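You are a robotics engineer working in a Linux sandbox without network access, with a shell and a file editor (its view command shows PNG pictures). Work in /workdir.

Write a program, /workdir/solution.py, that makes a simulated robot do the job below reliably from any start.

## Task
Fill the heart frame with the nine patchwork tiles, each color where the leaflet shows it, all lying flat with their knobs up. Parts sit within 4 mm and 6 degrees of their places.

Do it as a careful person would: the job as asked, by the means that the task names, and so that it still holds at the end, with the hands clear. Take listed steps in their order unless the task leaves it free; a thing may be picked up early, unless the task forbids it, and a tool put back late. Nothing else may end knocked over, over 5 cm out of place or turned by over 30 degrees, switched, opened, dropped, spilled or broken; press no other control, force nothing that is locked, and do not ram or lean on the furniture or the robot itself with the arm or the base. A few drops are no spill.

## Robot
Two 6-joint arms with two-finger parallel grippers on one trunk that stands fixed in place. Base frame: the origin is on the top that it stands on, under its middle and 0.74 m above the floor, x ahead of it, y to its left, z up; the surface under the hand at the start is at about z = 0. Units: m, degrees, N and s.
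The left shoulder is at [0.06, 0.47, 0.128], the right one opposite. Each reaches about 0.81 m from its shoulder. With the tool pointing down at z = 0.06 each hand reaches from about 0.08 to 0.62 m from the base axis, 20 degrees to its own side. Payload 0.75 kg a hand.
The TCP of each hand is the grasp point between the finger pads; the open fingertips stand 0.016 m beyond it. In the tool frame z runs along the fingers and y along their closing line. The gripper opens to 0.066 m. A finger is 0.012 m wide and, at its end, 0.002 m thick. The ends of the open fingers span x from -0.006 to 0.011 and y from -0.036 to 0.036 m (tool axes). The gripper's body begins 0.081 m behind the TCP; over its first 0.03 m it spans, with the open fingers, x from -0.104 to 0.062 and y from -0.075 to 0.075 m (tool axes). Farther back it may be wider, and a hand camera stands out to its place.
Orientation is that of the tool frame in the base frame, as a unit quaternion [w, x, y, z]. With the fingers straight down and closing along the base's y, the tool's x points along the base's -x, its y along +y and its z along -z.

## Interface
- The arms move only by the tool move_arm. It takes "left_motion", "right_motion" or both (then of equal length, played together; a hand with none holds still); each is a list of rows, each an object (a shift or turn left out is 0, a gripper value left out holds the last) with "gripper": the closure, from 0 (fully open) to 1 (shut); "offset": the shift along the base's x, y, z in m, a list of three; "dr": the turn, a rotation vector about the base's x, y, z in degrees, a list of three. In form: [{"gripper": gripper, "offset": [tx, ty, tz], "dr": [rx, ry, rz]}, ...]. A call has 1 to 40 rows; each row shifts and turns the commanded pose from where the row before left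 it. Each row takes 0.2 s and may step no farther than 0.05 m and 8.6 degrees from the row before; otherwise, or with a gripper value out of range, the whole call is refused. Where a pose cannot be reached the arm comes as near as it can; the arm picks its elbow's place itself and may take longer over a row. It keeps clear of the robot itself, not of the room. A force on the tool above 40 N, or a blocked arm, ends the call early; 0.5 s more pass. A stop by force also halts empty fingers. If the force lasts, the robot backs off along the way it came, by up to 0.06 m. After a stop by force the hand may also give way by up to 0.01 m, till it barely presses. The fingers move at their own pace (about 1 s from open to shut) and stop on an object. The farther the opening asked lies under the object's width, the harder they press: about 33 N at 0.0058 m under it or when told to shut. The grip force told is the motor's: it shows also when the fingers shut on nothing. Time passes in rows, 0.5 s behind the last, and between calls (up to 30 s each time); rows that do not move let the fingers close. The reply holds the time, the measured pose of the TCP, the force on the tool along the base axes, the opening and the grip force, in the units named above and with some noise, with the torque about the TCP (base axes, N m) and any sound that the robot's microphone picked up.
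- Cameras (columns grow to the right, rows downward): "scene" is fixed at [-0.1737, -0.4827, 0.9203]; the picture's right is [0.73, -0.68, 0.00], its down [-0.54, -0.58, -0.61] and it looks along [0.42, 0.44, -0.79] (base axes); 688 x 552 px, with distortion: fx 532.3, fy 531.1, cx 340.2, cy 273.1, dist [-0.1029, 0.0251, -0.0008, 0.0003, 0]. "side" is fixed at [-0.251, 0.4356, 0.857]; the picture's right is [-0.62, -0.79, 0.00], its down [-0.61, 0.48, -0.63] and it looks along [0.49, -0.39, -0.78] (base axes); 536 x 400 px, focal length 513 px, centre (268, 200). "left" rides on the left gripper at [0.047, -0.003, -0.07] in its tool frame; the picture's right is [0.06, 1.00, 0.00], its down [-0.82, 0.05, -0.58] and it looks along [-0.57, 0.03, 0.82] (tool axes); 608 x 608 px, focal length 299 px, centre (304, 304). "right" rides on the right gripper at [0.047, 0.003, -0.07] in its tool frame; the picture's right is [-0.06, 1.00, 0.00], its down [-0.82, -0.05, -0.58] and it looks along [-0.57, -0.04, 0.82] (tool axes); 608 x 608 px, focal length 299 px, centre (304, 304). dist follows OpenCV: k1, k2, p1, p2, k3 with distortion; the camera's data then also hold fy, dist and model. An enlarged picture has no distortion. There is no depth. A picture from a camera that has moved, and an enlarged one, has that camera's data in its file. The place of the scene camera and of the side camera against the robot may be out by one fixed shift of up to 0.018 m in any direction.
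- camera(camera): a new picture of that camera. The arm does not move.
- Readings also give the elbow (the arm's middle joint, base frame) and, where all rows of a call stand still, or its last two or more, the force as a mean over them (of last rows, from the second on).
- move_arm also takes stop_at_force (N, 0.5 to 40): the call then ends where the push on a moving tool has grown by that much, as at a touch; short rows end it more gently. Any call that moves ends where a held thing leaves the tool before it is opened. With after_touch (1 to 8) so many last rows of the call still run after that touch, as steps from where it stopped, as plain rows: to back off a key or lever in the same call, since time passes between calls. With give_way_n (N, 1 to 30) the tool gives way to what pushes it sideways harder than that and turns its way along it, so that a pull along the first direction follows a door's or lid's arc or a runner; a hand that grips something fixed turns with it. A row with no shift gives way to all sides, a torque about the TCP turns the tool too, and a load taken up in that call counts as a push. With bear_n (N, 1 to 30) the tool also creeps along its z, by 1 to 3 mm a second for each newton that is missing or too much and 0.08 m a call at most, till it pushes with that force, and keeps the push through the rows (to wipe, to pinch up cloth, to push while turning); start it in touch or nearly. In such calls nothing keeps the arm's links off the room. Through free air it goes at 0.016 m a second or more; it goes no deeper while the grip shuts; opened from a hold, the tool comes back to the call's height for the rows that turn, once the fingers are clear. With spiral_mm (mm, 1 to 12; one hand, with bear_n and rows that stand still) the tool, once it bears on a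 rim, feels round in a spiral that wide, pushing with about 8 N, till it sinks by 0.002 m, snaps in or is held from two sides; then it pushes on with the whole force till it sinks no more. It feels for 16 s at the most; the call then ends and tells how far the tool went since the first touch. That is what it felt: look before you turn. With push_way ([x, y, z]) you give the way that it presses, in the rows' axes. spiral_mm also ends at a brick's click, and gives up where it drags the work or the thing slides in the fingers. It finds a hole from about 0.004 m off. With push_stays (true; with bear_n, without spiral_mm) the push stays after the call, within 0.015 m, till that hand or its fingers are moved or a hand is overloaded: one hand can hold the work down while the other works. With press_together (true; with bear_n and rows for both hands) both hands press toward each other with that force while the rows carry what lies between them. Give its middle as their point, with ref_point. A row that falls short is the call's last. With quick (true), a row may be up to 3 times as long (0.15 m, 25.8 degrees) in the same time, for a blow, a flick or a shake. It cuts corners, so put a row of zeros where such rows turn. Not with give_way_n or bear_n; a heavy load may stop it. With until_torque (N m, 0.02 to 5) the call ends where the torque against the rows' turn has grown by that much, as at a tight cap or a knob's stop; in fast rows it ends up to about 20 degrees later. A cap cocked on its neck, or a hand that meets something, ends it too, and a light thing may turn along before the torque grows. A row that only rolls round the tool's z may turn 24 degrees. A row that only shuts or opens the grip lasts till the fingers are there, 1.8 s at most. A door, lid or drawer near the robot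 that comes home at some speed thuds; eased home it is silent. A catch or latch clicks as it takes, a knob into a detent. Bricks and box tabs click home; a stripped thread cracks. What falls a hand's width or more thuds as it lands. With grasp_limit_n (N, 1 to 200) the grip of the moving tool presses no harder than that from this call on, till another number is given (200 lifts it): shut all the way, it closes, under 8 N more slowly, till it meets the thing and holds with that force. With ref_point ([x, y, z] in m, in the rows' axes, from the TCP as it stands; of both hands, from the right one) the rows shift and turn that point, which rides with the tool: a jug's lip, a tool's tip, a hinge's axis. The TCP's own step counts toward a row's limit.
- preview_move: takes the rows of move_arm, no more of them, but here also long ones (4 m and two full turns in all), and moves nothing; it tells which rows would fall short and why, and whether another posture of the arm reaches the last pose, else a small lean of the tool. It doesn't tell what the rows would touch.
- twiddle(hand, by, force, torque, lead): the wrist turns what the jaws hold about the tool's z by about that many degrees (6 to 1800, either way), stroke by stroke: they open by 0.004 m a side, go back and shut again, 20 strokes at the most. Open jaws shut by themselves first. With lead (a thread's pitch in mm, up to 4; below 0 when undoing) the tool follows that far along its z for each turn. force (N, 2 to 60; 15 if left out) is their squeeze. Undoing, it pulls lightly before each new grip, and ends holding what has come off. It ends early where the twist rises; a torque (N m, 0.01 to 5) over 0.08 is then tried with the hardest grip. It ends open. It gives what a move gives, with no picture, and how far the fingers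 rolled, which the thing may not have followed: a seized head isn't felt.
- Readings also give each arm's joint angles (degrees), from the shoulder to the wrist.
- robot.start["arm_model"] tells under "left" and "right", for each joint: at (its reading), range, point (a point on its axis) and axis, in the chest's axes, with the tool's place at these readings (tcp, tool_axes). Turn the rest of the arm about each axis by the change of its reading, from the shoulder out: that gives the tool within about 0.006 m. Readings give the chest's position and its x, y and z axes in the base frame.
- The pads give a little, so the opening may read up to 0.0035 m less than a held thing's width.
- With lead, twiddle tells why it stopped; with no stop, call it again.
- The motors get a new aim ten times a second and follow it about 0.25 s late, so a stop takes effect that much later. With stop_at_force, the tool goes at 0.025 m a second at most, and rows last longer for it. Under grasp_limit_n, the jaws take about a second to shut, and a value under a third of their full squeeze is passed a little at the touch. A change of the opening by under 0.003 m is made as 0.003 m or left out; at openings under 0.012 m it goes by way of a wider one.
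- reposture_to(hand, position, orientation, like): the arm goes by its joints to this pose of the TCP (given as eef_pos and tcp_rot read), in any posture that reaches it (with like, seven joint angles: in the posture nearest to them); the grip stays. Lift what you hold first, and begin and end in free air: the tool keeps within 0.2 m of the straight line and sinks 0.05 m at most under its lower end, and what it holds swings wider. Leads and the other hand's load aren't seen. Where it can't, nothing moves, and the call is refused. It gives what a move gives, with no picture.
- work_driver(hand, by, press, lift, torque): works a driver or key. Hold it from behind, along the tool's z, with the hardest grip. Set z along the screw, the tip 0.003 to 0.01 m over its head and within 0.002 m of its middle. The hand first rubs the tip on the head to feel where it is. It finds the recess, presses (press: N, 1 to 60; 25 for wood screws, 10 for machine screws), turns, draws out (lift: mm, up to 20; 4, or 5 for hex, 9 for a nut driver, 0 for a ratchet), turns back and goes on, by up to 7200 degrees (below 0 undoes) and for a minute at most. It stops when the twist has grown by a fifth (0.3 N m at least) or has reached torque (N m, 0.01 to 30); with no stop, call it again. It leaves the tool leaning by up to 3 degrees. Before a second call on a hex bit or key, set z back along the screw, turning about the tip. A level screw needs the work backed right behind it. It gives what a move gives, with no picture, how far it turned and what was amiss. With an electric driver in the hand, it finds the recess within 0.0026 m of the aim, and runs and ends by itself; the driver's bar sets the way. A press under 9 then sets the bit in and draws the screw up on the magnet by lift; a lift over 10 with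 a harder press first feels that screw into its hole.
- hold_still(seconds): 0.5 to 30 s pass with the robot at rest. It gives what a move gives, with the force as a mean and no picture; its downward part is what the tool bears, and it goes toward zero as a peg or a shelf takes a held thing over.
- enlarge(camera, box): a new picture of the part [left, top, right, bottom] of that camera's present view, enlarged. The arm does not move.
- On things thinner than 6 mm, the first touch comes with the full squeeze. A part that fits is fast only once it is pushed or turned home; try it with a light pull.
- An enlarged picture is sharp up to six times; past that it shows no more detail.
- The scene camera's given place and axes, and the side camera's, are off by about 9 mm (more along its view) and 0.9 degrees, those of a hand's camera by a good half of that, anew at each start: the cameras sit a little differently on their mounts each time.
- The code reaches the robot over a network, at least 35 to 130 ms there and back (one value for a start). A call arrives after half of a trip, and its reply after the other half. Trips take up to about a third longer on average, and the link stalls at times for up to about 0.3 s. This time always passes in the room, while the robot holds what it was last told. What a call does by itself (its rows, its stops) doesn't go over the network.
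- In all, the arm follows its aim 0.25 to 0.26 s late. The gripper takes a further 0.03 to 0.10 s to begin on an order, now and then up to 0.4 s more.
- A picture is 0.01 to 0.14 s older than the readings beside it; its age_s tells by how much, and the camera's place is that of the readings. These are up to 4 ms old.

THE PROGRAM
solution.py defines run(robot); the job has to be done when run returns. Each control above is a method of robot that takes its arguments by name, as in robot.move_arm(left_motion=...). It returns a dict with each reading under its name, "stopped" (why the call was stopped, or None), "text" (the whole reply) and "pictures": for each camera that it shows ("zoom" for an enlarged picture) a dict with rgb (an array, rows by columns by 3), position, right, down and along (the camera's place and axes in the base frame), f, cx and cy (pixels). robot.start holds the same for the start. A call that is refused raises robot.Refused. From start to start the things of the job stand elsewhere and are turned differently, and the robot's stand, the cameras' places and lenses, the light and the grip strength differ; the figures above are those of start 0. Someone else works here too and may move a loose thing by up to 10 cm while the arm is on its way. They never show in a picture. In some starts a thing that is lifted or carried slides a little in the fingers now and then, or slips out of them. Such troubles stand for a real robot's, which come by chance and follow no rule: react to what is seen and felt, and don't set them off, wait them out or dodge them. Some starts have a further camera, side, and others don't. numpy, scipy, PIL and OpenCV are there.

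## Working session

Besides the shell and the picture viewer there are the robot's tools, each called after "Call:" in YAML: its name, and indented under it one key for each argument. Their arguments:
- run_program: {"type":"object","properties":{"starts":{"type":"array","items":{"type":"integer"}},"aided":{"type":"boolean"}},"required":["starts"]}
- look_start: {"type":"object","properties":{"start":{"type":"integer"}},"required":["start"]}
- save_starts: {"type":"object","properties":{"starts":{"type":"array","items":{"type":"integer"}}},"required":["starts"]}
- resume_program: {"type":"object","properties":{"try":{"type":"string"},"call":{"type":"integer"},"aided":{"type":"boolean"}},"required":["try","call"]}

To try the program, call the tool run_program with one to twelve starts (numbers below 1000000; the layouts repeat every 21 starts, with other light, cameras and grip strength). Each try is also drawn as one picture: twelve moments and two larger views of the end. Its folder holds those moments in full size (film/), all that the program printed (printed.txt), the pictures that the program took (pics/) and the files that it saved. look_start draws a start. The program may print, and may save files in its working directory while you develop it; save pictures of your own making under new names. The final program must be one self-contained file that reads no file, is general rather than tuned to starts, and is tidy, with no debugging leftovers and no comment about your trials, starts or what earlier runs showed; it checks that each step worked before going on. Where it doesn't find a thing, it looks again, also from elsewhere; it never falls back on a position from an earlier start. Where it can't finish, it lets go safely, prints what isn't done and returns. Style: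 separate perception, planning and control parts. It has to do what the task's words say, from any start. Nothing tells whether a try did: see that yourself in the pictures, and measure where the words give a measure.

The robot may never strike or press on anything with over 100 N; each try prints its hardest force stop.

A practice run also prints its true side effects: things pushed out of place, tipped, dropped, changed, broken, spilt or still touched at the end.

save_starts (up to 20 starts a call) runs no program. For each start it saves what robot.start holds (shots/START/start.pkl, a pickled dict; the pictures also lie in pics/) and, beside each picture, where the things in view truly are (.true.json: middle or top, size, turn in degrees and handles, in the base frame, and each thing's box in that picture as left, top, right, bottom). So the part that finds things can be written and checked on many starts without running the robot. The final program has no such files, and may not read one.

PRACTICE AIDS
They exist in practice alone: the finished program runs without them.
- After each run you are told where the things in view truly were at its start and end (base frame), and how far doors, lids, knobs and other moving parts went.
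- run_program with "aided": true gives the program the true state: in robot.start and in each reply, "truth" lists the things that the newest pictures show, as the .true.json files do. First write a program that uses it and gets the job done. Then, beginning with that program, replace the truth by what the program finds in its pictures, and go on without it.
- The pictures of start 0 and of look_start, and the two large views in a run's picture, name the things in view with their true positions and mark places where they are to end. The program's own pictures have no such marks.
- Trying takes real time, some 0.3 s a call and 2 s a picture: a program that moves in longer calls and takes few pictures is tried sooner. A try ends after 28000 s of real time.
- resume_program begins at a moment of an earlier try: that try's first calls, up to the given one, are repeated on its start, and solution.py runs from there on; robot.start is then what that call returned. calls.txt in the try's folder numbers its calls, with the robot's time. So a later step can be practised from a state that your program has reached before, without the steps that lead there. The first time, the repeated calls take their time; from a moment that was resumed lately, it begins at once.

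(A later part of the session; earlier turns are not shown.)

```bash
cd /workdir && cat src/f_job.py
```

```text
# ======================================================================================
# Control 2: the job, step by step
# ======================================================================================

LOOKOUTS = [(0.33, -0.29), (0.31, -0.01), (0.33, 0.29), (0.17, 0.24), (0.17, -0.24),
            (0.24, 0.01), (0.48, 0.33), (0.48, -0.33), (0.13, -0.1), (0.13, 0.1),
            (0.42, -0.12), (0.42, 0.12), (0.36, -0.46), (0.36, 0.46), (0.56, -0.4), (0.56, 0.4)]
LEAFLET_VIEWS = [(0.30, -0.06, 0.24, 42), (0.30, 0.06, 0.24, 42), (0.26, -0.16, 0.28, 38),
                 (0.26, 0.16, 0.28, 38), (0.26, -0.08, 0.28, 30), (0.36, -0.12, 0.22, 50)]
CALIBRATION_VIEWS = [(0.3, 0, 25), (0.23, 100, 0), (0.23, -100, 0)]
NUDGED = np.diag(spread(1.0, 0.02, 0.02, 1.0)**2)
LIES_FLAT = spread(100, 0.05, 0.05, 100)
HOVER = TILE_THICKNESS + 6 * MM
MOST_TRIES = 8
MOST_SEARCHES = 3
MOST_STEPS = 80


class Job:
    def __init__(self, robot):
        self.robot = robot
        self.belief = Belief(robot.start, {side: Linkage(robot.start, side) for side in SIDES})
        self.eyes = Eyes(self.belief)
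        self.planner = Planner(self.belief, self.eyes.ground)
        self.arms = {side: Arm(robot, side, self.belief) for side in SIDES}
        self.parked = set()
        self.slots = {}
        self.tries = Counter()
        self.vain_searches = Counter()
        self.setbacks = 0
        self.fumbles = 0
        self.taken_at = None
        self.disturbed = False

    # ---- moving and looking ----

    def park(self, side):
        if side not in self.parked:
            self.arms[side].travel(self.planner.route(side, self.planner.parked(side)))
            self.parked.add(side)

    def go(self, side, tool):
        self.park(OTHER_SIDE[side])
        self.parked.discard(side)
        self.arms[side].travel(self.planner.route(side, tool))

    def look(self, side, focus=(), box=None):
        data = (self.robot.enlarge(camera=side, box=box)["pictures"]["zoom"] if box
                else self.robot.camera(camera=side)["pictures"][side])
        picture = self.eyes.accept(data, side, self.arms[side].opening)
        dbg_snap(self, side, focus) #DEV
        self.eyes.check(picture, focus)
        dbg_picture(self, picture) #DEV
        return picture

    def look_over(self, side, point, distance, roll, slant):
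        """Looks at a point from above, also for all that is missing. None if the arm can't."""
        tool = self.planner.vantage(side, point, distance, roll, slant)
        if tool is None:
            return None
        self.go(side, tool)
        if self.arms[side].opening < FULL_OPENING - MM:
            self.arms[side].grip(FULL_OPENING)
        picture = self.look(side)
        self.eyes.discover(picture)
        self.eyes.map_ground(picture)
        return picture

    def search(self, names):
        """Looks for missing things: where they were last, then from more and more places.
        After a search in vain, the next one looks from other angles. Tells if all were found."""
        variant = max(self.vain_searches[name] for name in names) % 4
        last = [self.eyes.last_places[name] for name in names
                if self.eyes.misses(name) and name in self.eyes.last_places]
        views = [*product(((0.33, 0), (0.26, 110), (0.2, -110)), last),
                 *product(((0.35, 0), (0.26, 80)), LOOKOUTS)]
        for (distance, roll), place in views:
            if not any(map(self.eyes.misses, names)):
                break
            point = np.r_[place, BOARD_THICKNESS]
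            side = self.planner.nearer_side(point)
            if self.belief.riders(side):
                side = OTHER_SIDE[side]
            self.look_over(side, point, distance, (roll - 50 * variant) * DEG, 25 * DEG * (variant % 2))
        missing = list(filter(self.eyes.misses, names))
        self.vain_searches.update(missing)
        return not missing

    def locate_frame(self):
        """The middle of the heart; looks for the frame first if it is missing."""
        if not self.search([FRAME]):
            raise Setback("the frame can't be found")
        return apply(self.belief.pose(FRAME), HEART_MIDDLE)

    def calibrate(self):
        """Learns the errors of both arms afresh from views of the whole frame."""
        self.setbacks = 0
        self.eyes.start_afresh()
        for side, (distance, roll, slant) in product(reversed(SIDES), CALIBRATION_VIEWS):
            self.look_over(side, self.locate_frame(), distance, roll * DEG, slant * DEG)
        dbg('CALIBRATED', *[self.belief.errors[side][6:12]/DEG for side in SIDES], self.belief.pose(FRAME)[:3,3]*1e3) #DEV

    def survey(self):
        """Finds the frame, reads the leaflet and looks for the tiles."""
        self.calibrate()
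        for x, y, z, lean in LEAFLET_VIEWS:
            side = self.planner.nearer_side(np.array([x, y, z]))
            self.go(side, pose((x, y, z), turn([0, -lean * DEG, 0]) @ FINGERS_DOWN))
            layout = self.eyes.read_leaflet(self.look(side))
            if layout:
                self.slots = dict(zip(layout, SLOTS))
                dbg('leaflet', layout, self.belief.pose(LEAFLET)[:3,3]*1e3) #DEV
                self.search([FRAME, *TILES])
                return
        raise Setback("the leaflet can't be read")

    def watch(self, arm, tile):
        """Looks at a tile that is held over the frame, and at what lies under it."""
        picture = self.look(arm.side)
        if tile not in picture.confirmed:
            raise Setback(f"the {tile} tile doesn't sit right in the fingers")
        under = [FRAME, *self.belief.riders(FRAME)]
        if FRAME in picture.doubted and picture.confirmed.isdisjoint(under):
            self.eyes.lose(FRAME)
            raise Setback("the frame is not where it was")

    def expect_nudges(self):
        for tile in self.belief.riders(FRAME):
            self.belief.loosen(tile, NUDGED)
        self.belief.loosen(FRAME, NUDGED / 4)

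    # ---- judging ----

    def rise_of(self, tile):
        """How far the tile's highest corner stands above that of a tile lying in the frame."""
        corners = apply(self.belief.pose(tile, FRAME), at_height(tile_shape(tile).corners, 0))
        return corners[:, 2].max() + POCKET_DEPTH - TILE_THICKNESS

    def is_seated(self, tile):
        return tile in self.belief.riders(FRAME) and self.rise_of(tile) < 4.5 * MM

    def is_home(self, tile):
        if not self.is_seated(tile):
            return False
        errors = [inverse(target) @ self.belief.local[tile] for target in self.slots[tile].poses()]
        twist, offset = min((abs(yaw_of(error)), np.hypot(*error[:2, 3])) for error in errors)
        return twist < 4 * DEG and offset + twist * 12 * MM < 3.2 * MM

    def inspect(self, side, tiles, slant=0.0):
        """Looks closely at these tiles in the frame; returns those that it saw."""
        belief = self.belief
        middle = np.mean([HEART_MIDDLE, *(belief.local[tile][:3, 3] for tile in tiles)], axis=0)
        picture = self.look_over(side, apply(belief.pose(FRAME), middle), 0.23, None, slant)
        seen = [tile for tile in tiles if picture and belief.knows(tile)
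                and tile in self.look(side, [tile], self.eyes.box_around(picture, tile)).confirmed]
        dbg('  rise', len(seen), np.array([self.rise_of(tile)*1e3 for tile in seen])) #DEV
        for tile in filter(self.is_seated, seen):
            belief.pin(tile, levelled(belief.local[tile], TILE_THICKNESS - POCKET_DEPTH), LIES_FLAT)
        dbg_state(self) #DEV
        return seen

    def inspect_all(self):
        """Looks at the heart aslant from both sides, which shows any edge that stands up."""
        seen = set()
        for side, slant in (("left", 35), ("right", 35), ("right", 0), ("left", 0)):
            self.locate_frame()
            tiles = self.belief.riders(FRAME)
            if tiles and (slant or not seen.issuperset(tiles)):
                seen.update(self.inspect(side, tiles, slant * DEG))
        for tile in set(self.belief.riders(FRAME)) - seen:
            self.eyes.lose(tile)
        self.disturbed = False

    # ---- handling a tile ----

    def pick(self, tile, move):
        belief, arm = self.belief, self.arms[move.side]
        planned = belief.pose(tile)

        def above(height):
            return belief.pose(tile) @ shifted(move.grasp, height * UP)

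        def miss():
            """Where the pads are from their aim, in the tile's axes."""
            return apply(belief.pose(arm.side, tile), PAD_MIDDLE) - GRIP_HEIGHT * UP

        def look_at_tile():
            picture = self.look(arm.side, [tile])
            if tile not in picture.confirmed:
                self.eyes.discover(picture)
                raise Setback(f"the {tile} tile is not where it was")

        self.go(arm.side, shifted(above(30 * MM), 50 * MM * UP))
        look_at_tile()
        if tilt_of(inverse(planned) @ belief.pose(tile)) > 8 * DEG:
            raise Setback(f"the {tile} tile lies at another slant than it seemed")
        arm.grip(self.planner.opening_for(tile, above(0)))
        for _ in range(4):
            arm.arrive(above(30 * MM))
            look_at_tile()
            dbg('  pick hover', miss()*1e3) #DEV
            if np.hypot(*miss()[:2]) < 1.8 * MM:
                break
        for _ in range(4):
            if miss()[2] > 2 * MM or np.hypot(*miss()[:2]) > 3 * MM:
                arm.shift(-belief.pose(tile)[:3, :3] @ miss())
        look_at_tile()
        dbg('  pick down', miss()*1e3) #DEV
        if np.hypot(*miss()[:2]) > 4 * MM or miss()[2] > 6 * MM:
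            raise Setback(f"the fingers did not get round the {tile} tile's knob")
        arm.grip(0.0)
        dbg('  grip', arm.opening*1e3) #DEV
        if not KNOB_RADIUS < arm.opening < 2 * KNOB_RADIUS + 2 * MM:
            raise Setback(f"the fingers missed the {tile} tile's knob")
        if belief.carrier[tile] == FRAME:
            self.expect_nudges()
        belief.hand_over(tile, arm.side)
        belief.loosen(tile, np.diag(spread(1.5, 0.5, 2, 3)**2))
        self.fumbles, self.taken_at = 0, arm.tool
        arm.shift(30 * MM * UP)
        if tile not in self.look(arm.side).confirmed:
            raise Setback(f"the {tile} tile did not come up as it should")
        dbg('  in hand', pose_motion(move.grasp @ belief.local[tile])*np.r_[[1e3]*3,[1/DEG]*3]) #DEV

    def tool_for(self, tile, place, within=None):
        """The tool pose that brings the held tile to a pose."""
        return self.belief.pose(within) @ place @ inverse(self.belief.local[tile])

    def let_go(self, arm, tile, carrier):
        self.belief.hand_over(tile, carrier)
        self.belief.loosen(tile, np.diag(spread(1, 2, 2.5, 1.5)**2))
        arm.grip(TIGHT_OPENING)
        arm.shift(45 * MM * UP)

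    def put_down(self, arm, tile, place):
        self.go(arm.side, self.tool_for(tile, shifted(place, 60 * MM * UP)))
        self.look(arm.side)
        arm.arrive(self.tool_for(tile, shifted(place, 20 * MM * UP)))
        for _ in range(3):
            height = self.belief.pose(tile)[2, 3] - place[2, 3]
            if height > 2 * MM:
                arm.shift(-height * UP)
        dbg('  put down', self.belief.pose(tile)[:3,3]*1e3, np.array(arm.reply[arm.side+'_ft_force'])) #DEV
        self.let_go(arm, tile, None)

    def line_up(self, arm, tile, target):
        """Holds the tile just over its gap, so that it would go straight in."""
        belief, planner = self.belief, self.planner
        for attempt in range(7):
            entry = planner.entry(tile, target)
            height = HOVER if arm.arrivals else 2 * HOVER
            arm.arrive(self.tool_for(tile, shifted(entry, height * UP), FRAME))
            self.watch(arm, tile)
            now = belief.pose(tile, FRAME)
            best, room = (min(planner.gaps(tile, place).values()) for place in (entry, levelled(now, 0)))
            dbg('  hover', pose_motion(inverse(entry)@now)*np.r_[[1e3]*3,[1/DEG]*3], 'room', room*1e3, 'of', best*1e3, np.array(arm.reply[arm.side+'_ft_force'])) #DEV
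            if (room > min(best - (0.3 + 0.15 * attempt) * MM, 1.1 * MM) and tilt_of(now) < 1.5 * DEG
                    and np.hypot(*(now - entry)[:2, 3]) < 2 * MM and now[2, 3] < 1.6 * HOVER):
                break
        return entry

    def is_in(self, arm, tile):
        self.expect_nudges()
        self.watch(arm, tile)
        return self.rise_of(tile) < 5.5 * MM

    def lower(self, arm, tile, entry, radius):
        """Lets the tile down into its gap, feeling round if it catches; tells if it went in."""
        for _ in range(2):
            if self.rise_of(tile) > 3.5 * MM:
                arm.shift(-self.rise_of(tile) * UP)
        goal = self.tool_for(tile, shifted(entry, MM * UP), FRAME)
        if self.is_in(arm, tile):
            dbg('  in?', pose_motion(inverse(entry)@self.belief.pose(tile, FRAME))*np.r_[[1e3]*3,[1/DEG]*3], 'rise', self.rise_of(tile)*1e3, np.array(arm.reply[arm.side+'_ft_force'])) #DEV
            return True
        dbg('  in?', pose_motion(inverse(entry)@self.belief.pose(tile, FRAME))*np.r_[[1e3]*3,[1/DEG]*3], 'rise', self.rise_of(tile)*1e3, np.array(arm.reply[arm.side+'_ft_force'])) #DEV
        arm.rub(goal, radius, 2 * DEG)
        return self.is_in(arm, tile)

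    def settle(self, arm, tile, target):
        """Slides the tile up to its neighbours, to leave room for those still to come;
        tells if it is still down in the frame."""
        belief = self.belief
        snug = shifted(target, self.slots[tile].snug)
        goal = self.tool_for(tile, shifted(snug, 2 * MM * UP), FRAME)
        for _ in range(3):
            arm.rub(goal, 4.5 * MM, DEG)
            is_in = self.is_in(arm, tile)
            now = belief.pose(tile, FRAME)
            off, twist = (snug - now)[:3, 3], yaw_of(inverse(now) @ snug)
            dbg('  settle', -off*1e3, -twist/DEG, 'rise', self.rise_of(tile)*1e3, np.array(arm.reply[arm.side+'_ft_force'])) #DEV
            if is_in and np.hypot(*off[:2]) < 1.1 * MM and abs(twist) < DEG and off[2] > -2.5 * MM:
                break
            goal = pose(goal[:3, 3] + belief.pose(FRAME)[:3, :3] @ off.clip(-3 * MM, 3 * MM),
                        turn(UP * twist) @ goal[:3, :3])
        return is_in

    def insert(self, arm, tile, target):
        self.go(arm.side, self.tool_for(tile, shifted(target, 55 * MM * UP), FRAME))
        for radius in (6 * MM, 8 * MM, 10 * MM):
            self.watch(arm, tile)
            entry = self.line_up(arm, tile, target)
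            if self.lower(arm, tile, entry, radius) and self.settle(arm, tile, target):
                break
            arm.shift(35 * MM * UP)
        else:
            self.fumbles += 1
            raise Setback(f"the {tile} tile won't go into its gap")
        self.tries[tile] += 1
        self.setbacks = 0
        self.let_go(arm, tile, FRAME)
        self.inspect(arm.side, [tile])

    # ---- choosing the next step ----

    def is_hopeless(self, tile):
        missing = filter(self.eyes.misses, (FRAME, tile))
        return (self.tries[tile] >= MOST_TRIES
                or any(self.vain_searches[name] >= MOST_SEARCHES for name in missing))

    def in_the_way(self, tile):
        other = self.planner.in_the_way(tile, self.slots[tile])
        return other if self.tries[other] < MOST_TRIES / 2 else None

    def next_tile(self):
        """A held tile first, then any that lies astray in the frame, then the leaflet's order."""
        belief = self.belief
        for tile in belief.riders("left") + belief.riders("right"):
            return tile
        waiting = [tile for tile in self.slots if not self.is_home(tile) and not self.is_hopeless(tile)]
        astray = [tile for tile in waiting if tile in belief.riders(FRAME)]
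        if astray:
            return max(astray, key=self.rise_of)
        return (self.in_the_way(waiting[0]) or waiting[0]) if waiting else None

    def plan(self, tile):
        set_aside = self.fumbles >= 2 or self.tries[tile] >= MOST_TRIES or (
            self.belief.carrier[tile] is not None and self.in_the_way(tile) is not None)
        return self.planner.next_move(tile, self.slots[tile], min(self.tries[tile], 4) / 2, set_aside)

    def advance(self, tile):
        """Does the next thing that brings a tile nearer its slot."""
        belief = self.belief
        arm = self.arms.get(belief.carrier.get(tile))
        if arm and self.fumbles >= 5:
            self.let_go(arm, tile, None)
        elif arm and self.fumbles >= 3:
            self.put_down(arm, tile, self.taken_at @ belief.local[tile])
        elif not arm and self.setbacks >= 3:
            self.calibrate()
        elif self.eyes.misses(FRAME) or self.eyes.misses(tile):
            if not self.search([FRAME, tile]):
                raise Setback(f"the frame or the {tile} tile can't be found")
        elif not arm and self.disturbed:
            self.inspect_all()
        elif not arm:
            self.fumbles = 0
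            move = self.plan(tile)
            if move is None:
                self.eyes.lose(tile)
                raise Setback(f"no hand can bring the {tile} tile to its place")
            dbg('PICK', tile, move.side, move.cost, 'lean', np.arcsin(move.grasp[2,0])/DEG, move.into_frame, belief.pose(tile)[:3,3]*1e3, tilt_of(belief.pose(tile))/DEG) #DEV
            self.pick(tile, move)
        else:
            move = self.plan(tile)
            if move is None:
                raise Setback(f"the hand can't bring the {tile} tile any farther")
            dbg(' CARRY', tile, move.cost, move.into_frame, move.target[:3,3]*1e3) #DEV
            (self.insert if move.into_frame else self.put_down)(arm, tile, move.target)

    def recover(self):
        """Gets the hands into a known state after a setback."""
        for side, arm in self.arms.items():
            for tile in self.belief.riders(side):
                self.fumbles += 1
                self.disturbed |= self.eyes.beyond_frame(arm.tool) < 0.1
                arm.grip(0.0)
                if arm.opening < KNOB_RADIUS / 2:
                    self.eyes.lose(tile)
            if not self.belief.riders(side) and arm.opening < TIGHT_OPENING - 3 * MM:
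                arm.grip(TIGHT_OPENING)

    def work(self):
        for _ in range(MOST_STEPS):
            tile = self.next_tile()
            try:
                if tile:
                    self.advance(tile)
                elif self.tries[None] >= MOST_TRIES / 2:
                    return
                elif not self.slots:
                    self.survey()
                else:
                    self.inspect_all()
                    if not self.next_tile():
                        return
            except (Setback, self.robot.Refused) as setback:
                print("Setback:", setback)
                self.tries[tile] += 1
                self.setbacks += 1
                self.recover()

    def finish(self):
        """Sets down what is still held, takes the hands away and tells what is not done."""
        for side, arm in self.arms.items():
            for tile in self.belief.riders(side):
                with suppress(Setback):
                    self.put_down(arm, tile, self.taken_at @ self.belief.local[tile])
                arm.grip(LOOSE_OPENING)
        for side in SIDES * 2:
            with suppress(Setback):
                self.park(side)
        undone = [tile for tile in TILES if tile not in self.slots or not self.is_home(tile)]
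        print(f"Not in place: {', '.join(undone)}." if undone else "All nine tiles are in place.")


def run(robot):
    job = Job(robot)
    try:
        job.work()
    finally:
        job.finish()
```

```bash
cd /workdir && cat src/d_plan.py src/e_arm.py
```

```text
# ======================================================================================
# Planning: where a hand can go, how it takes a tile, and where the tile goes in
# ======================================================================================

GRIP_HEIGHT = 10.5 * MM
LOOSE_OPENING = 36 * MM
TIGHT_OPENING = 27 * MM
TRAVEL_HEIGHT = 115 * MM
CLEAR_SIGHT = unit(np.array([-0.2, 0.0, 1.0]))
RELAY_COST = 2.5
OVERHANG = 60 * MM
POST_RADIUS = 55 * MM

LEANS, YAWS = (grid.ravel() * DEG for grid in np.meshgrid(
    [0, 4, -4, 8, -8, 12, -12, 17, -17, 23, -23, 30, -30], np.arange(0, 360, 10)))
# Tool poses in a tile's axes: the pads lie along the knob, turned and leaning in all ways.
GRASPS = np.array([pose(GRIP_HEIGHT * UP, turn(UP * yaw) @ turn([0, lean, 0]) @ FINGERS_DOWN)
                   @ pose(-PAD_MIDDLE) for lean, yaw in zip(LEANS, YAWS)])
HAND_HULL = np.array([*product(np.linspace(-115, 65, 5), (-75, -25, 25, 75), (-81, -120)),
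                      *product((-25, 25), (-70, 70), (-50,)),
                      *product((70,), (-25, 25), (-60,))]) * MM


def finger_hull(opening):
    return np.array([(x * MM, sign * (opening / 2 + y * MM), z * MM) for sign in (1, -1)
                     for x, y, z in ((-4, 2, 16), (6, 2, 16), (-11, 10, -3), (10, 10, -3), (0, 10, -3))])


def apply_each(poses, points):
    return points @ poses[:, :3, :3].transpose(0, 2, 1) + poses[:, None, :3, 3]


def shortfall(value, wanted, least):
    """A cost: nothing from the wanted value up, one at the least, and endless below that."""
    return np.where(value < least, np.inf, (np.maximum(wanted - value, 0) / (wanted - least))**2)


def gap_between(shape, other, other_pose):
    """The gap between two tiles that lie in a plane; other_pose is in the first one's axes."""
    def beyond(a, b, b_pose):
        return (apply(b_pose, at_height(b.core, 0))[:, :2] @ a.normals.T - a.offsets).min(0).max()

    return max(beyond(shape, other, other_pose), beyond(other, shape, inverse(other_pose))) - TILE_CORNER


class Move:
    """One carry of a tile, to a pose in the frame or to a resting place on the way there."""

    def __init__(self, cost, side, grasp, target, into_frame):
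        self.cost, self.side, self.grasp = cost, side, grasp
        self.target, self.into_frame = target, into_frame


class Planner:
    def __init__(self, belief, ground):
        self.belief, self.ground = belief, ground
        self.random = np.random.default_rng(0)

    def _as_read(self, side, place):
        """Turns true tool poses near a place into the poses that the arm will read."""
        tool = self.within_reach(side, pose(place, FINGERS_DOWN), np.eye(4))
        return self.belief.reading_for(side, tool) @ inverse(tool)

    def _outward_lean(self, side, place, angle):
        return turn(angle * unit(np.cross(place - self.belief.linkages[side].shoulder, UP)))

    def within_reach(self, side, tool, as_read):
        """Leans a tool as far as the arm needs to get there and keep its upper arm over its base."""
        linkage = self.belief.linkages[side]
        for _ in range(60):
            angles = linkage.angles(as_read @ tool)
            if min(angles[2] - linkage.limits[2, 0], linkage.limits[4, 1] - angles[4]) < 6 * DEG:
                lean = DEG
            elif linkage.overhang(angles) > OVERHANG:
                lean = -DEG
            else:
                break
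            tool = pose(tool[:3, 3], self._outward_lean(side, tool[:3, 3], lean) @ tool[:3, :3])
        return tool

    def _room_beside(self, points):
        """How far points lie within the width of the arms' bases, beyond which a wall may stand."""
        edge = abs(self.belief.linkages["left"].shoulder[1]) + 0.11 - 0.08 * points[..., 0]
        return edge - np.abs(points[..., 1])

    def _room_around(self, points):
        """Distance from the trunk, the arms' bases and the leaflet."""
        posts = [np.zeros(3)] + [linkage.shoulder for linkage in self.belief.linkages.values()]
        room = np.min([np.linalg.norm((points - post)[..., :2], axis=-1) - POST_RADIUS
                       for post in posts], axis=0)
        if self.belief.knows(LEAFLET):
            x, y, z = np.moveaxis(apply(inverse(self.belief.pose(LEAFLET)), points), -1, 0)
            before = z * LEAFLET_SLOPE[0] - x * LEAFLET_SLOPE[2]
            above = z - LEAFLET_LENGTH * LEAFLET_SLOPE[2]
            room = np.minimum(room, np.max([before, above, np.abs(y) - LEAFLET_WIDTH / 2], axis=0))
            room = np.minimum(room, LEAFLET_LENGTH * LEAFLET_SLOPE[0] + 0.03 - x)
        return room

    def _room_among(self, points, tile, knobs_only=False):
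        """Distance from the frame and from the tiles other than this one."""
        local = apply(inverse(self.belief.pose(FRAME)), points)
        room = np.maximum(rim_distance(local) if knobs_only else heart_distance(local) - RIM_OUTER,
                          4 * local[..., 2])
        for other in TILES:
            if other != tile and self.belief.knows(other):
                local = apply(inverse(self.belief.pose(other)), points)
                room = np.minimum(room, np.maximum(KNOB.distance(local), local[..., 2] - KNOB_HEIGHT)
                                  if knobs_only else tile_shape(other).distance(local))
        return room

    def strain(self, side, tools):
        """A cost for each tool pose. It grows near the joints' ends, near obstacles, and as the
        elbow straightens, which makes the arm less exact."""
        linkage = self.belief.linkages[side]
        as_read = self._as_read(side, tools[:, :3, 3].mean(0))
        angles = linkage.angles(pose(30 * MM * UP) @ as_read @ tools)
        hull = apply_each(tools, HAND_HULL)
        return (shortfall(linkage.leeway(angles), 22 * DEG, 6 * DEG).sum(1)
                + 3 * shortfall(angles[:, 2], 54 * DEG, STRAIGHTEST_ELBOW)
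                + shortfall(-linkage.overhang(angles), 20 * MM - OVERHANG, -OVERHANG - 5 * MM)
                + 3 * shortfall(self._room_around(hull).min(1), 50 * MM, 5 * MM)
                + 12 * shortfall(self._room_beside(hull).min(1), 20 * MM, -70 * MM)
                + shortfall(hull[..., 2].min(1), 80 * MM, 45 * MM))

    def _grasp_costs(self, side, tile, tile_pose, grasps):
        tools = tile_pose @ grasps
        room = self._room_among(apply_each(tools, finger_hull(TIGHT_OPENING)), tile, knobs_only=True)
        return self.strain(side, tools) + 3 * shortfall(room.min(1), 9 * MM, -3 * MM)

    def opening_for(self, tile, tool):
        room = self._room_among(apply(tool, finger_hull(LOOSE_OPENING)), tile, knobs_only=True)
        return LOOSE_OPENING if room.min() > 6 * MM else TIGHT_OPENING

    def _resting_places(self, tile):
        """Free, level places for a tile, those first that both arms reach most easily."""
        radius = tile_shape(tile).radius
        heights = np.full(self.ground.shape, np.nan)
        for height, support in ((0.0, radius + 6 * MM), (BOARD_THICKNESS, 22 * MM)):
            disc = np.float32(np.linalg.norm(grid_points(support, CELL), axis=-1) < support)
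            share = cv2.filter2D(np.float32(self.ground == height), -1, disc / disc.sum())
            heights[share > 0.96] = height
        places = (WORK_AREA + (heights[..., None] + TILE_THICKNESS) * UP)[::3, ::3].reshape(-1, 3)
        places = places[np.isfinite(places[:, 2])]
        places = places[(self._room_among(places, tile) > radius + 10 * MM)
                        & (self._room_around(places) > radius + 30 * MM)]
        stretch = np.max([np.linalg.norm(places - linkage.shoulder, axis=1)
                          for linkage in self.belief.linkages.values()], axis=0)
        chosen = []
        for place in places[np.argsort(stretch)]:
            if len(chosen) < 8 and all(np.linalg.norm(place - other) > 35 * MM for other in chosen):
                chosen.append(place)
        return [flat_pose(*place, yaw * DEG) for place in chosen for yaw in range(0, 360, 45)]

    def next_move(self, tile, slot, whim, set_aside):
        """The cheapest way to bring a lying or held tile on toward its slot, or to set it
        aside; or None. Whim adds chance to the choice, so that a new try goes another way."""
        belief = self.belief
        frame, holder = belief.pose(FRAME), belief.carrier[tile]
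        leaning = (LEANS / (15 * DEG))**2

        def to_slot(side, grasps):
            return [(self._grasp_costs(side, tile, frame @ target, grasps), target)
                    for target in slot.poses()]

        if holder in SIDES:
            takes = {holder: (inverse(belief.local[tile])[None], np.zeros(1))}
        else:
            takes = {side: (GRASPS, self._grasp_costs(side, tile, belief.pose(tile), GRASPS) + leaning
                            + whim * self.random.random(len(GRASPS))) for side in SIDES}
        moves = []

        def consider(side, costs, target, into_frame):
            grasps, taking = takes[side]
            best = np.argmin(taking + costs)
            moves.append(Move((taking + costs)[best], side, grasps[best], target, into_frame))

        for side in () if set_aside else takes:
            for costs, target in to_slot(side, takes[side][0]):
                consider(side, costs, target, True)
        if not moves or min(move.cost for move in moves) > RELAY_COST:
            finish = {side: leaning + np.min([costs for costs, _ in to_slot(side, GRASPS)], axis=0)
                      for side in SIDES}
            last = min(SIDES, key=lambda side: finish[side].min())
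            for rest in self._resting_places(tile):
                onward = (self._grasp_costs(last, tile, rest, GRASPS) + finish[last]).min()
                onward = RELAY_COST + (min(onward, 20) if holder in SIDES else onward)
                for side, (grasps, taking) in takes.items():
                    if np.isfinite(taking.min() + onward):
                        consider(side, self._grasp_costs(side, tile, rest, grasps) + onward, rest, False)
        return min((move for move in moves if np.isfinite(move.cost)),
                   key=lambda move: move.cost, default=None)

    def vantage(self, side, point, distance, roll, slant):
        """A tool pose that shows a point at about that slant from above, in the part of the
        picture that the fingers leave free, if possible with the wrist rolled so; or None."""
        linkage = self.belief.linkages[side]
        roll = (linkage.angles(self.belief.read[side])[5] if roll is None
                else roll + 0.6 * linkage.angles(pose(point, FINGERS_DOWN))[0])
        back = pose(-self.belief.seat(side)[:3, 3] - distance * CLEAR_SIGHT)
        tools = np.array([pose(point, self._outward_lean(side, point, lean * DEG)
                               @ turn(UP * yaw * DEG) @ FINGERS_DOWN) @ back
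                          for lean in range(-24, 42, 6) for yaw in range(0, 360, 15)])
        slants = np.arccos(-tools[:, 2, :3] @ CLEAR_SIGHT)
        costs = (self.strain(side, tools) + ((slants - slant) / (20 * DEG))**2
                 + np.abs(linkage.angles(tools)[:, 5] - roll) / (60 * DEG))
        return tools[costs.argmin()] if np.isfinite(costs.min()) else None

    def nearer_side(self, point):
        return min(SIDES, key=lambda side: np.linalg.norm(point - self.belief.linkages[side].shoulder))

    def parked(self, side):
        shoulder = self.belief.linkages[side].shoulder
        height = TRAVEL_HEIGHT if self.belief.riders(side) else 0.2
        return pose(shoulder * [1, 0.85, 0] + [0.25, 0, height], FINGERS_DOWN)

    def _glide(self, side, a, b):
        """Tool poses along a straight line, turning the way that the wrist allows."""
        linkage = self.belief.linkages[side]
        first, last = linkage.angles(a), linkage.angles(b)
        swing = abs((last - first) @ [1, 0, 0, 0, 0, -1]) + np.arccos(min(a[:3, 2] @ b[:3, 2], 1))
        count = int(max(np.linalg.norm(b[:3, 3] - a[:3, 3]) / (30 * MM), swing / (8 * DEG))) + 1
        return [pose((a + share * (b - a))[:3, 3], linkage.tool(first + share * (last - first))[:3, :3])
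                for share in np.arange(1, count + 1) / count]

    def route(self, side, goal):
        """Read tool poses that lead to a true pose: up, across above all knobs, and down.
        Where the hand would pass too near something, it turns over open ground instead."""
        as_read = self._as_read(side, goal[:3, 3])
        start = self.belief.read[side]
        end = self.belief.reading_for(side, self.within_reach(side, goal, as_read))
        high = [shifted(read, UP * max(TRAVEL_HEIGHT - true[2, 3], 0))
                for read, true in ((start, self.belief.pose(side)), (end, goal))]
        hub = self.parked(side)[:3, 3] * [0.95, 0.6, 0] + UP * max(high[0][2, 3], high[1][2, 3])
        routes = []
        for detour in ([], [pose(hub, tool[:3, :3]) for tool in high]):
            stops = [start, high[0], *detour, high[1], end]
            stops[1:-1] = [self.within_reach(side, stop, np.eye(4)) for stop in stops[1:-1]]
            tools = np.array([self.within_reach(side, tool, np.eye(4))
                              for a, b in zip(stops, stops[1:]) for tool in self._glide(side, a, b)])
            hull = apply_each(inverse(as_read) @ tools, HAND_HULL)
            room = min(self._room_around(hull).min(), self._room_beside(hull).min() + 20 * MM)
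            routes.append((min(room, 30 * MM) - 2 * MM * len(detour), tools))
        return max(routes, key=lambda route: route[0])[1]

    def gaps(self, tile, place):
        """The gaps to the rim and to each tile in the frame, for a level pose in frame axes."""
        shape = tile_shape(tile)
        outline = apply(place, at_height(shape.core, 0))
        gaps = {FRAME: RIM_INNER - TILE_CORNER - heart_distance(outline).max()}
        for other in self.belief.riders(FRAME):
            if other != tile:
                beside = inverse(place) @ self.belief.local[other]
                gaps[other] = gap_between(shape, tile_shape(other), beside)
        return gaps

    def entry(self, tile, target):
        """The pose near the target at which the tile has the most room to go down."""
        def moved(step):
            return target @ flat_pose(step[0] * MM, step[1] * MM, 0, step[2] * DEG)

        def tightness(step):
            gaps = np.array(list(self.gaps(tile, moved(step)).values()))
            return np.exp(-gaps / (0.6 * MM)).sum() + step**2 @ [0.015, 0.015, 0.05]

        simplex = np.vstack([np.zeros(3), np.eye(3)])
        return moved(minimize(tightness, np.zeros(3), method="Nelder-Mead",
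                              options={"initial_simplex": simplex, "xatol": 0.02, "fatol": 0.001}).x)

    def in_the_way(self, tile, slot):
        """The tile in the frame that leaves this one too little room at its slot, or None."""
        entry = self.entry(tile, slot.pose)
        if (min(self.gaps(tile, entry).values()) > -0.3 * MM
                and np.linalg.norm((entry - slot.pose)[:2, 3]) < 6 * MM):
            return None
        gaps = self.gaps(tile, slot.pose)
        return min(gaps.keys() - {FRAME}, key=gaps.get, default=None)


# ======================================================================================
# Control 1: moving one soft, sticky arm
# ======================================================================================

class Setback(Exception):
    """A step did not work as planned."""


class Arm:
    """Moves a tool to true poses. The joints stick, so a precise approach first shakes them
    free with a fading sway and then comes straight down; what lag remains is learnt."""

    SWAY = np.array([0.6, 1.7, -1.5, 0.7, 1.0, 0.8]) * DEG
    ROWS_PER_CALL, ROW_LENGTH, ROW_SWING = 40, 45 * MM, 8.4 * DEG

    def __init__(self, robot, side, belief):
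        self.robot, self.side, self.belief = robot, side, belief
        self.linkage = belief.linkages[side]
        self.opening = robot.start[side + "_grip_width"]
        self.command = belief.read[side].copy()
        if np.linalg.norm(turn_vector(self.command[:3, :3] @ FINGERS_DOWN)) < 4 * DEG:
            self.command[:3, :3] = FINGERS_DOWN
        self.lag = np.zeros(6)
        self.arrivals = 0

    @property
    def tool(self):
        return self.belief.pose(self.side)

    def _angles(self, tool):
        """The joint angles that the arm reads when its tool has that true pose."""
        angles = self.linkage.angles(self.belief.reading_for(self.side, tool))
        if self.linkage.leeway(angles).min() < 0:
            raise Setback(f"a pose is beyond the {self.side} arm's reach")
        return angles

    def _present_lag(self):
        return self.linkage.angles(self.belief.read[self.side]) - self.linkage.angles(self.command)

    def _send(self, rows):
        try:
            reply = self.robot.move_arm(**{self.side + "_motion": rows})
        except self.robot.Refused as refusal:
            raise Setback(f"a move was refused: {refusal}") from refusal
        self.opening = reply[self.side + "_grip_width"]
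        self.reply = reply #DEV
        for side in SIDES:
            self.belief.note_reading(side, read_tool(reply, side))
        if reply["stopped"] or "short by" in reply["text"]:
            self.command = self.belief.read[self.side]
            raise Setback(reply["stopped"] or "a move fell short")

    def _play(self, path):
        """Runs through a list of joint angles and lets the arm come to rest."""
        poses = [self.command]
        for angles in path:
            last, goal = poses[-1], self.linkage.tool(angles)
            length, swing = np.linalg.norm(pose_motion(inverse(last) @ goal).reshape(2, 3), axis=1)
            count = int(max(length / self.ROW_LENGTH, swing / self.ROW_SWING)) + 1
            poses += [blend(last, goal, (k + 1) / count) for k in range(count)]
        poses += poses[-1:] * 2
        for first in range(0, len(poses) - 1, self.ROWS_PER_CALL):
            part = poses[first:first + self.ROWS_PER_CALL + 1]
            self._send([{"offset": (b[:3, 3] - a[:3, 3]).tolist(),
                         "dr": (turn_vector(b[:3, :3] @ a[:3, :3].T) / DEG).tolist()}
                        for a, b in zip(part, part[1:])])
            self.command = part[-1]

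    def grip(self, opening):
        """Sets the fingers; a stop halts them, so the order is then given again."""
        for _ in range(3):
            with suppress(Setback):
                self._send([{"gripper": 1 - opening / FULL_OPENING}, {}])
                return

    def travel(self, route):
        self.arrivals = 0
        path = self.linkage.angles(route) - self.lag
        path[:, 5] = path[:, 5].clip(*0.97 * self.linkage.limits[5])
        self._play(path)

    def arrive(self, goal):
        """Comes to a pose in free air from just above it, as exactly as the joints allow."""
        top, end = (self._angles(shifted(goal, height * UP)) - self.lag for height in (18 * MM, 0))
        sway = [top + self.SWAY * (1 - k / 15) * np.cos(k * np.pi / 2) for k in range(-1, 16)]
        self._play(sway + list(np.linspace(top, end, 4)[1:]))
        self.arrivals += 1
        self.lag += (self._present_lag() - self.lag) / min(self.arrivals, 2.5)

    def shift(self, offset):
        """Moves on from the present command, slowly, by an offset in the room's axes."""
        now = self.linkage.angles(self.command)
        end = self._angles(shifted(self.tool, offset)) - self._present_lag()
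        self._play(np.linspace(now, end, int(np.linalg.norm(offset) / (6 * MM)) + 2)[1:])

    def rub(self, goal, radius, twist):
        """Circles round a pose and closes in on it, so that a held thing feels its way there."""
        fades = np.r_[np.linspace(0.5, 1, 6), np.linspace(1, 0.25, 18), 0]
        path = []
        for k, fade in enumerate(fades):
            phase = k * np.pi / 3
            place = goal[:3, 3] + fade * radius * np.array([np.cos(phase), np.sin(phase), 0])
            axes = turn(UP * fade * twist * np.cos(1.5 * phase)) @ goal[:3, :3]
            path.append(self._angles(pose(place, axes)) - self.lag)
        self._play(path)
```

```bash
cd /workdir && cat src/c_eyes.py
```

```text
# ======================================================================================
# Perception 4: keeping the belief in step with the pictures
# ======================================================================================

MODELS = {FRAME: FrameModel(), **{tile: TileModel(tile_shape(tile)) for tile in TILES}}
PUSHED = np.diag(spread(5, 0.05, 0.05, 4)**2)
TIPPED = np.diag(spread(6, 2, 4, 6)**2)
SLID = np.diag(np.r_[np.array([2, 0.3, 2.5]) * MM, np.array([0.7, 6, 7]) * DEG]**2)
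FRAME_GUESS = spread(40, 2, 1, 9)


class Eyes:
    def __init__(self, belief):
        self.belief = belief
        self.balance = {}
        self.seated = set()
        self.ground = np.full(WORK_AREA.shape[:2], np.nan)
        self.frame_lost = True
        self.last_places = {}

    def misses(self, name):
        return self.frame_lost if name == FRAME else not self.belief.knows(name)

    def lose(self, name):
        """Gives a thing up as lost. The frame stays in the belief, for the tiles in it."""
        self.last_places[name] = self.belief.pose(name)[:2, 3]
        if name == FRAME:
            self.frame_lost = True
        else:
            self.belief.forget(name)

    def start_afresh(self):
        """Gives up what was learnt about the arms, and the places in the room that rest on it."""
        belief = self.belief
        for side in SIDES:
            belief.unlearn(side, belief.ARM_SPREAD)
        self.seated.clear()
        for tile in belief.riders(None):
            self.lose(tile)
        if belief.knows(FRAME):
            guess = levelled(belief.pose(FRAME), BOARD_THICKNESS + FRAME_HEIGHT)
            belief.introduce(FRAME, guess, FRAME_GUESS)

    # ---- following known things ----

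    def accept(self, data, side, opening):
        """Makes a picture ready for use; the fingers in it show how the camera is seated."""
        belief = self.belief
        picture = Picture(data, side, opening)
        belief.note_reading(side, picture.camera @ inverse(belief.seats[side]))
        if side not in self.seated and opening > FULL_OPENING - MM:
            view, change = belief.view(side, side)
            fit = fit_outline(picture, FingersModel(FULL_OPENING), view, belief.uncertainty(change))
            self.last=fit #DEV
            if fit.seen > 0.7 and fit.match > 0.9:
                belief.absorb(change, fit.information, fit.pull)
                self.seated.add(side)
        picture.cover_fingers(inverse(belief.seat(side)))
        return picture

    def _hider(self, side, name):
        """A test for which points of a thing are hidden, or seen at too flat an angle."""
        belief = self.belief
        camera = belief.camera(side)
        others = {other: inverse(belief.pose(other)) @ camera
                  for other in [FRAME, *TILES] if other != name and belief.knows(other)}

        leeway = 6 * MM if belief.carrier[name] in SIDES else MM

        def hidden(view, points):
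            result = unit(inverse(view)[:3, 3] - points)[:, 2] < np.sin(26 * DEG)
            if name in TILES:
                beside = np.linalg.norm(points[:, :2], axis=1) > KNOB_RADIUS + MM
                result |= beside & pierces(KNOB, 0, KNOB_HEIGHT, points, inverse(view)[:3, 3])
            raised = points + leeway * UP * (points[:, 2:] >= 0)
            for other, into in others.items():
                local, eye = apply(into @ view, raised), into[:3, 3]
                if other == FRAME:
                    result |= behind_rim(local, eye)
                elif np.linalg.norm(local, axis=1).min() < 0.2 or belief.carrier[other] == side:
                    result |= pierces(tile_shape(other), -TILE_THICKNESS, 0, local, eye)
                    result |= pierces(KNOB, 0, KNOB_HEIGHT, local, eye)
            return result

        return hidden

    def track(self, picture, name, least_seen, least_match, jumps=()):
        """Refines a known thing's pose; jumps are the covariances of ever larger sudden shifts
        that it may have had. True if it is there, False if not, None if too little shows.
        Where its place is vague, one edge might be taken for another, so more has to show."""
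        view, change = self.belief.view(picture.side, name)
        still, hidden = self.belief.uncertainty(change), self._hider(picture.side, name)
        fit, jumped = fit_outline(picture, MODELS[name], view, still, hidden), np.zeros((6, 6))
        fit.motion=None if fit.pull is None else picture.motion; ratio=0; vag=fit.vagueness #DEV
        if fit.vagueness > 3 * MM and self.belief.carrier[name] not in SIDES:
            picture.doubted.add(name)
            least_seen, least_match = max(least_seen, 0.5), max(least_match, 0.88)
        for jump in jumps:
            free = fit_outline(picture, MODELS[name], view, still + jump, hidden)
            free.motion=None if free.pull is None else picture.motion; ratio=max(ratio,free.support/max(fit.support,0.01)) #DEV
            if free.support * free.match > 1.08 * fit.support * fit.match:
                fit, jumped = free, jump
        self.last=fit; fit.vag=vag; fit.ratio=ratio; fit.jumped=jumped.any(); fit.maha=0 if fit.pull is None else np.sqrt(fit.motion@np.linalg.solve(still,fit.motion)); picture.__dict__.setdefault('fits',[]).append((name,fit,view)); fit.ok=None #DEV
        if fit.seen < least_seen:
            return None
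        fit.ok=False #DEV
        if name == RIM_COLOUR and self.beyond_frame(self.belief.pose(name)) < 0:
            least_match *= 0.75
        if fit.match < least_match or not self._colour_agrees(picture.side, name, fit.colour):
            if fit.seen * (1 - fit.match) > 0.05:
                picture.doubted.add(name)
            return False
        self.belief.loosen(name, jumped)
        self.belief.absorb(change, fit.information, fit.pull)
        picture.confirmed.add(name)
        fit.ok=True #DEV
        return True

    def _colour_agrees(self, side, name, colour):
        own = RIM_COLOUR if name == FRAME else name
        return side not in self.balance or colour_misfit(balanced(colour, self.balance[side]), own) < 5

    def check(self, picture, focus):
        """Checks on the held tile, the frame and the lying tiles. The frame and the tiles in
        focus may have been pushed a little; if they are not there, they are lost."""
        belief = self.belief
        for tile in belief.riders(picture.side):
            about_pads = adjoint(inverse(belief.local[tile]) @ pose(PAD_MIDDLE))
            slid = about_pads @ SLID @ about_pads.T
            self.track(picture, tile, 0.15, 0.75, (slid, 6 * slid))
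        if (not self.frame_lost and self.track(picture, FRAME, 0.06, 0.75) is False
                and self.track(picture, FRAME, 0.25, 0.92, (PUSHED,)) is False):
            self.lose(FRAME)
        for tile in belief.riders(None) + ([] if self.frame_lost else belief.riders(FRAME)):
            if tile not in focus:
                self.track(picture, tile, 0.3 if belief.carrier[tile] else 0.6, 0.85)
            elif self.track(picture, tile, 0.45, 0.8, (PUSHED, TIPPED)) is False:
                self.lose(tile)

    def box_around(self, picture, tile):
        """A square part of the picture with the tile and its surroundings."""
        view = self.belief.view(picture.side, tile)[0]
        corners = picture.project(apply(view, at_height(tile_shape(tile).corners, 0)))
        half = min(0.5 * np.ptp(corners, axis=0).max() + 35, picture.size.min() / 2)
        middle = np.clip((corners.min(0) + corners.max(0)) / 2, half, picture.size - half)
        return [int(value) for value in (*(middle - half), *(middle + half))]

    # ---- finding missing things ----

    def top_view(self, picture, height, slant=50 * DEG):
        """The picture as seen from above, sorted by colour; None before the board was seen."""
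        top = TopView(picture, self.belief.camera(picture.side), height, slant)
        if picture.side not in self.balance:
            board = top.board_colour()
            if board is None:
                return None
            self.balance[picture.side] = BOARD_COLOUR / board
        top.classify(self.balance[picture.side])
        if not self.frame_lost:
            into = inverse(self.belief.pose(FRAME))
            points, eye = apply(into, top.points), (into @ self.belief.camera(picture.side))[:3, 3]
            at_rim = points + (eye - points) * points[..., 2:] / (points[..., 2:] - eye[2])
            top.shares[RIM_COLOUR][rim_distance(at_rim) < MM] *= 0.4
        return top

    def map_ground(self, picture):
        """Notes the height of the bare board and the bare table where the picture shows them;
        where it shows the colour of a missing tile, the ground is no longer bare."""
        top = self.top_view(picture, BOARD_THICKNESS)
        heights = {"board": BOARD_THICKNESS, "wood": 0.0}
        heights.update((tile, np.nan) for tile in TILES if self.misses(tile))
        for colour, height in heights.items() if top else ():
            self.ground[top.crop][top.valid & (top.shares[colour] > 0.6)] = height

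    def _may_be_at(self, picture, name, guess):
        """Whether a known thing may be where it seems without having been moved."""
        offset = pose_motion(inverse(self.belief.pose(name)) @ guess)
        covariance = self.belief.uncertainty(self.belief.view(picture.side, name)[1])
        return offset @ np.linalg.solve(covariance + np.diag(spread(2, 10, 5, 2)**2), offset) < 14

    def _suppose(self, picture, name, guess, deviation):
        """Ties a thing to the line of sight that it was seen on. With a deviation, it is
        entered anew at the guessed pose; without, it is taken to have stayed in its place."""
        belief = self.belief
        if deviation is not None:
            belief.introduce(name, guess, deviation)
        view, change = belief.view(picture.side, name)
        sight = unit(inverse(view)[:3, 3])
        information = np.zeros((6, 6))
        information[:3, :3] = (np.eye(3) - np.outer(sight, sight)) / (3 * MM)**2
        information[5, 5] = (8 * DEG if name in TILES else 4 * DEG)**-2
        belief.absorb(change, information, information @ pose_motion(inverse(belief.pose(name)) @ guess))

    def _confirm(self, picture, name, guess, deviation, least_seen):
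        """Believes a thing to be at a guessed pose if its whole outline fits there."""
        before = self.belief.snapshot()
        self._suppose(picture, name, guess, deviation)
        if (self.track(picture, name, least_seen, 0.88)
                and (name == FRAME or self._is_whole_tile(picture, name))):
            return True
        self.belief.restore(before)
        picture.confirmed.discard(name)
        return False

    def _is_whole_tile(self, picture, tile):
        """Whether the tile's colour fills the fitted outline and ends there, and whether
        there is a knob on it that belongs to no other tile."""
        belief, shape = self.belief, tile_shape(tile)
        view, place = belief.view(picture.side, tile)[0], belief.pose(tile)

        def coloured(points, *colours):
            rgb = picture.colours(picture.project(apply(view, points)))
            shares = colour_shares(balanced(rgb, self.balance[picture.side]))
            return sum(shares.get(colour, 0) for colour in colours) > 0.4

        face = MODELS[tile].face
        hidden = self._hider(picture.side, tile)(view, face)
        shown = picture.shows(picture.project(apply(view, face))) & ~hidden
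        filled = (coloured(face, tile, TWINS.get(tile)) & shown).sum() / max(shown.sum(), 1)
        beyond = at_height(shape.edge + 3 * MM * shape.edge_normals, 0)
        spilt = (coloured(beyond, tile, TWINS.get(tile))
                 & coloured(beyond - TILE_THICKNESS * UP, tile, TWINS.get(tile)))
        if belief.knows(FRAME):
            spilt &= rim_distance(apply(belief.pose(tile, FRAME), beyond)) > 2 * MM
        knob = coloured(at_height(KNOB.corners / 2, KNOB_HEIGHT), *KNOB_COLOURS).mean()
        alone = all(np.linalg.norm((belief.pose(other) - place)[:3, 3]) > 2 * KNOB_RADIUS
                    for other in TILES if other != tile and belief.knows(other))
        self.whole=(filled,spilt.mean(),knob); self.__dict__.setdefault('wholes',[]).append((tile,self.whole,self.last.match,self.last.maha,self.belief.pose(tile))) #DEV
        ends = spilt.mean() < (0.15 if tile in TWINS else 0.35)
        return filled > 0.75 and ends and knob > 0.6 and alone

    def find_frame(self, picture):
        top = self.top_view(picture, BOARD_THICKNESS + FRAME_HEIGHT)
        guesses = top.candidates("brown", rim_distance, 2 * LOBE + RIM_OUTER,
                                 np.arange(0, 360, 5) * DEG, 0.3) if top else []
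        for guess in guesses:
            unmoved = self.belief.knows(FRAME) and self._may_be_at(picture, FRAME, guess)
            if (unmoved and self._confirm(picture, FRAME, guess, None, 0.5)
                    or self._confirm(picture, FRAME, guess, FRAME_GUESS, 0.5)):
                return True
        return False

    def find_tiles(self, picture, height):
        """Searches the picture for the missing tiles, with their faces at about that height.
        The tile that has the rim's colour has to wait till the frame is found."""
        missing = [tile for tile in TILES
                   if self.misses(tile) and not (tile == RIM_COLOUR and self.frame_lost)]
        top = self.top_view(picture, height) if missing else None
        for tile in missing if top else []:
            shape = tile_shape(tile)
            angles = np.arange(0, 360 / SYMMETRY.get(TILES[tile], 1), 7.5) * DEG
            guesses = top.candidates(tile, shape.distance, shape.radius, angles, 0.5)
            found = any(self._confirm(picture, tile, guess, spread(40, 5, tilt, 16), 0.8)
                        for guess in filter(self._has_support, guesses) for tilt in (7, 22))
            if found: dbg('found', tile, self.belief.pose(tile)[:3,3]*1e3, tilt_of(self.belief.pose(tile))/DEG) #DEV
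            if found and self.beyond_frame(self.belief.pose(tile)) < 0:
                self.belief.hand_over(tile, FRAME)

    def beyond_frame(self, place):
        if self.frame_lost:
            return np.inf
        return heart_distance(apply(inverse(self.belief.pose(FRAME)), place[:3, 3])) - RIM_OUTER

    def _has_support(self, guess):
        """A tile lies low outside the frame, and high only on it or against it."""
        beyond = self.beyond_frame(guess)
        return beyond < 15 * MM if guess[2, 3] > FRAME_HEIGHT else beyond > 0

    def discover(self, picture):
        """Searches the picture for all that is missing."""
        if self.frame_lost and self.find_frame(picture):
            dbg('found frame', self.belief.pose(FRAME)[:3,3]*1e3) #DEV
            self.frame_lost = False
            self.check(picture, self.belief.riders(FRAME))
        self.find_tiles(picture, BOARD_THICKNESS + TILE_THICKNESS)
        if FRAME in picture.confirmed:
            self.find_tiles(picture, BOARD_THICKNESS + FRAME_HEIGHT + 4 * MM)
            self.find_tiles(picture, BOARD_THICKNESS + FRAME_HEIGHT + KNOB_HEIGHT)

    def read_leaflet(self, picture):
        """Finds the leaflet by its foot and returns the tile for each slot, or None."""
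        def foot(points):
            beside = np.maximum(-points[..., 0], np.abs(points[..., 1]) - LEAFLET_WIDTH / 2)
            return np.where(points[..., 0] > 12 * MM, np.inf, beside)

        top = self.top_view(picture, 0, slant=68 * DEG)
        guesses = top.candidates("white", foot, LEAFLET_WIDTH / 2,
                                 np.arange(-45, 45, 1.5) * DEG, 0.5) if top else []
        for guess in guesses:
            view = inverse(self.belief.camera(picture.side)) @ guess
            layout = read_colours(picture, view, self.balance[picture.side])
            if layout:
                self._suppose(picture, LEAFLET, guess, spread(40, 1, 1, 5))
                return layout
        return None
```

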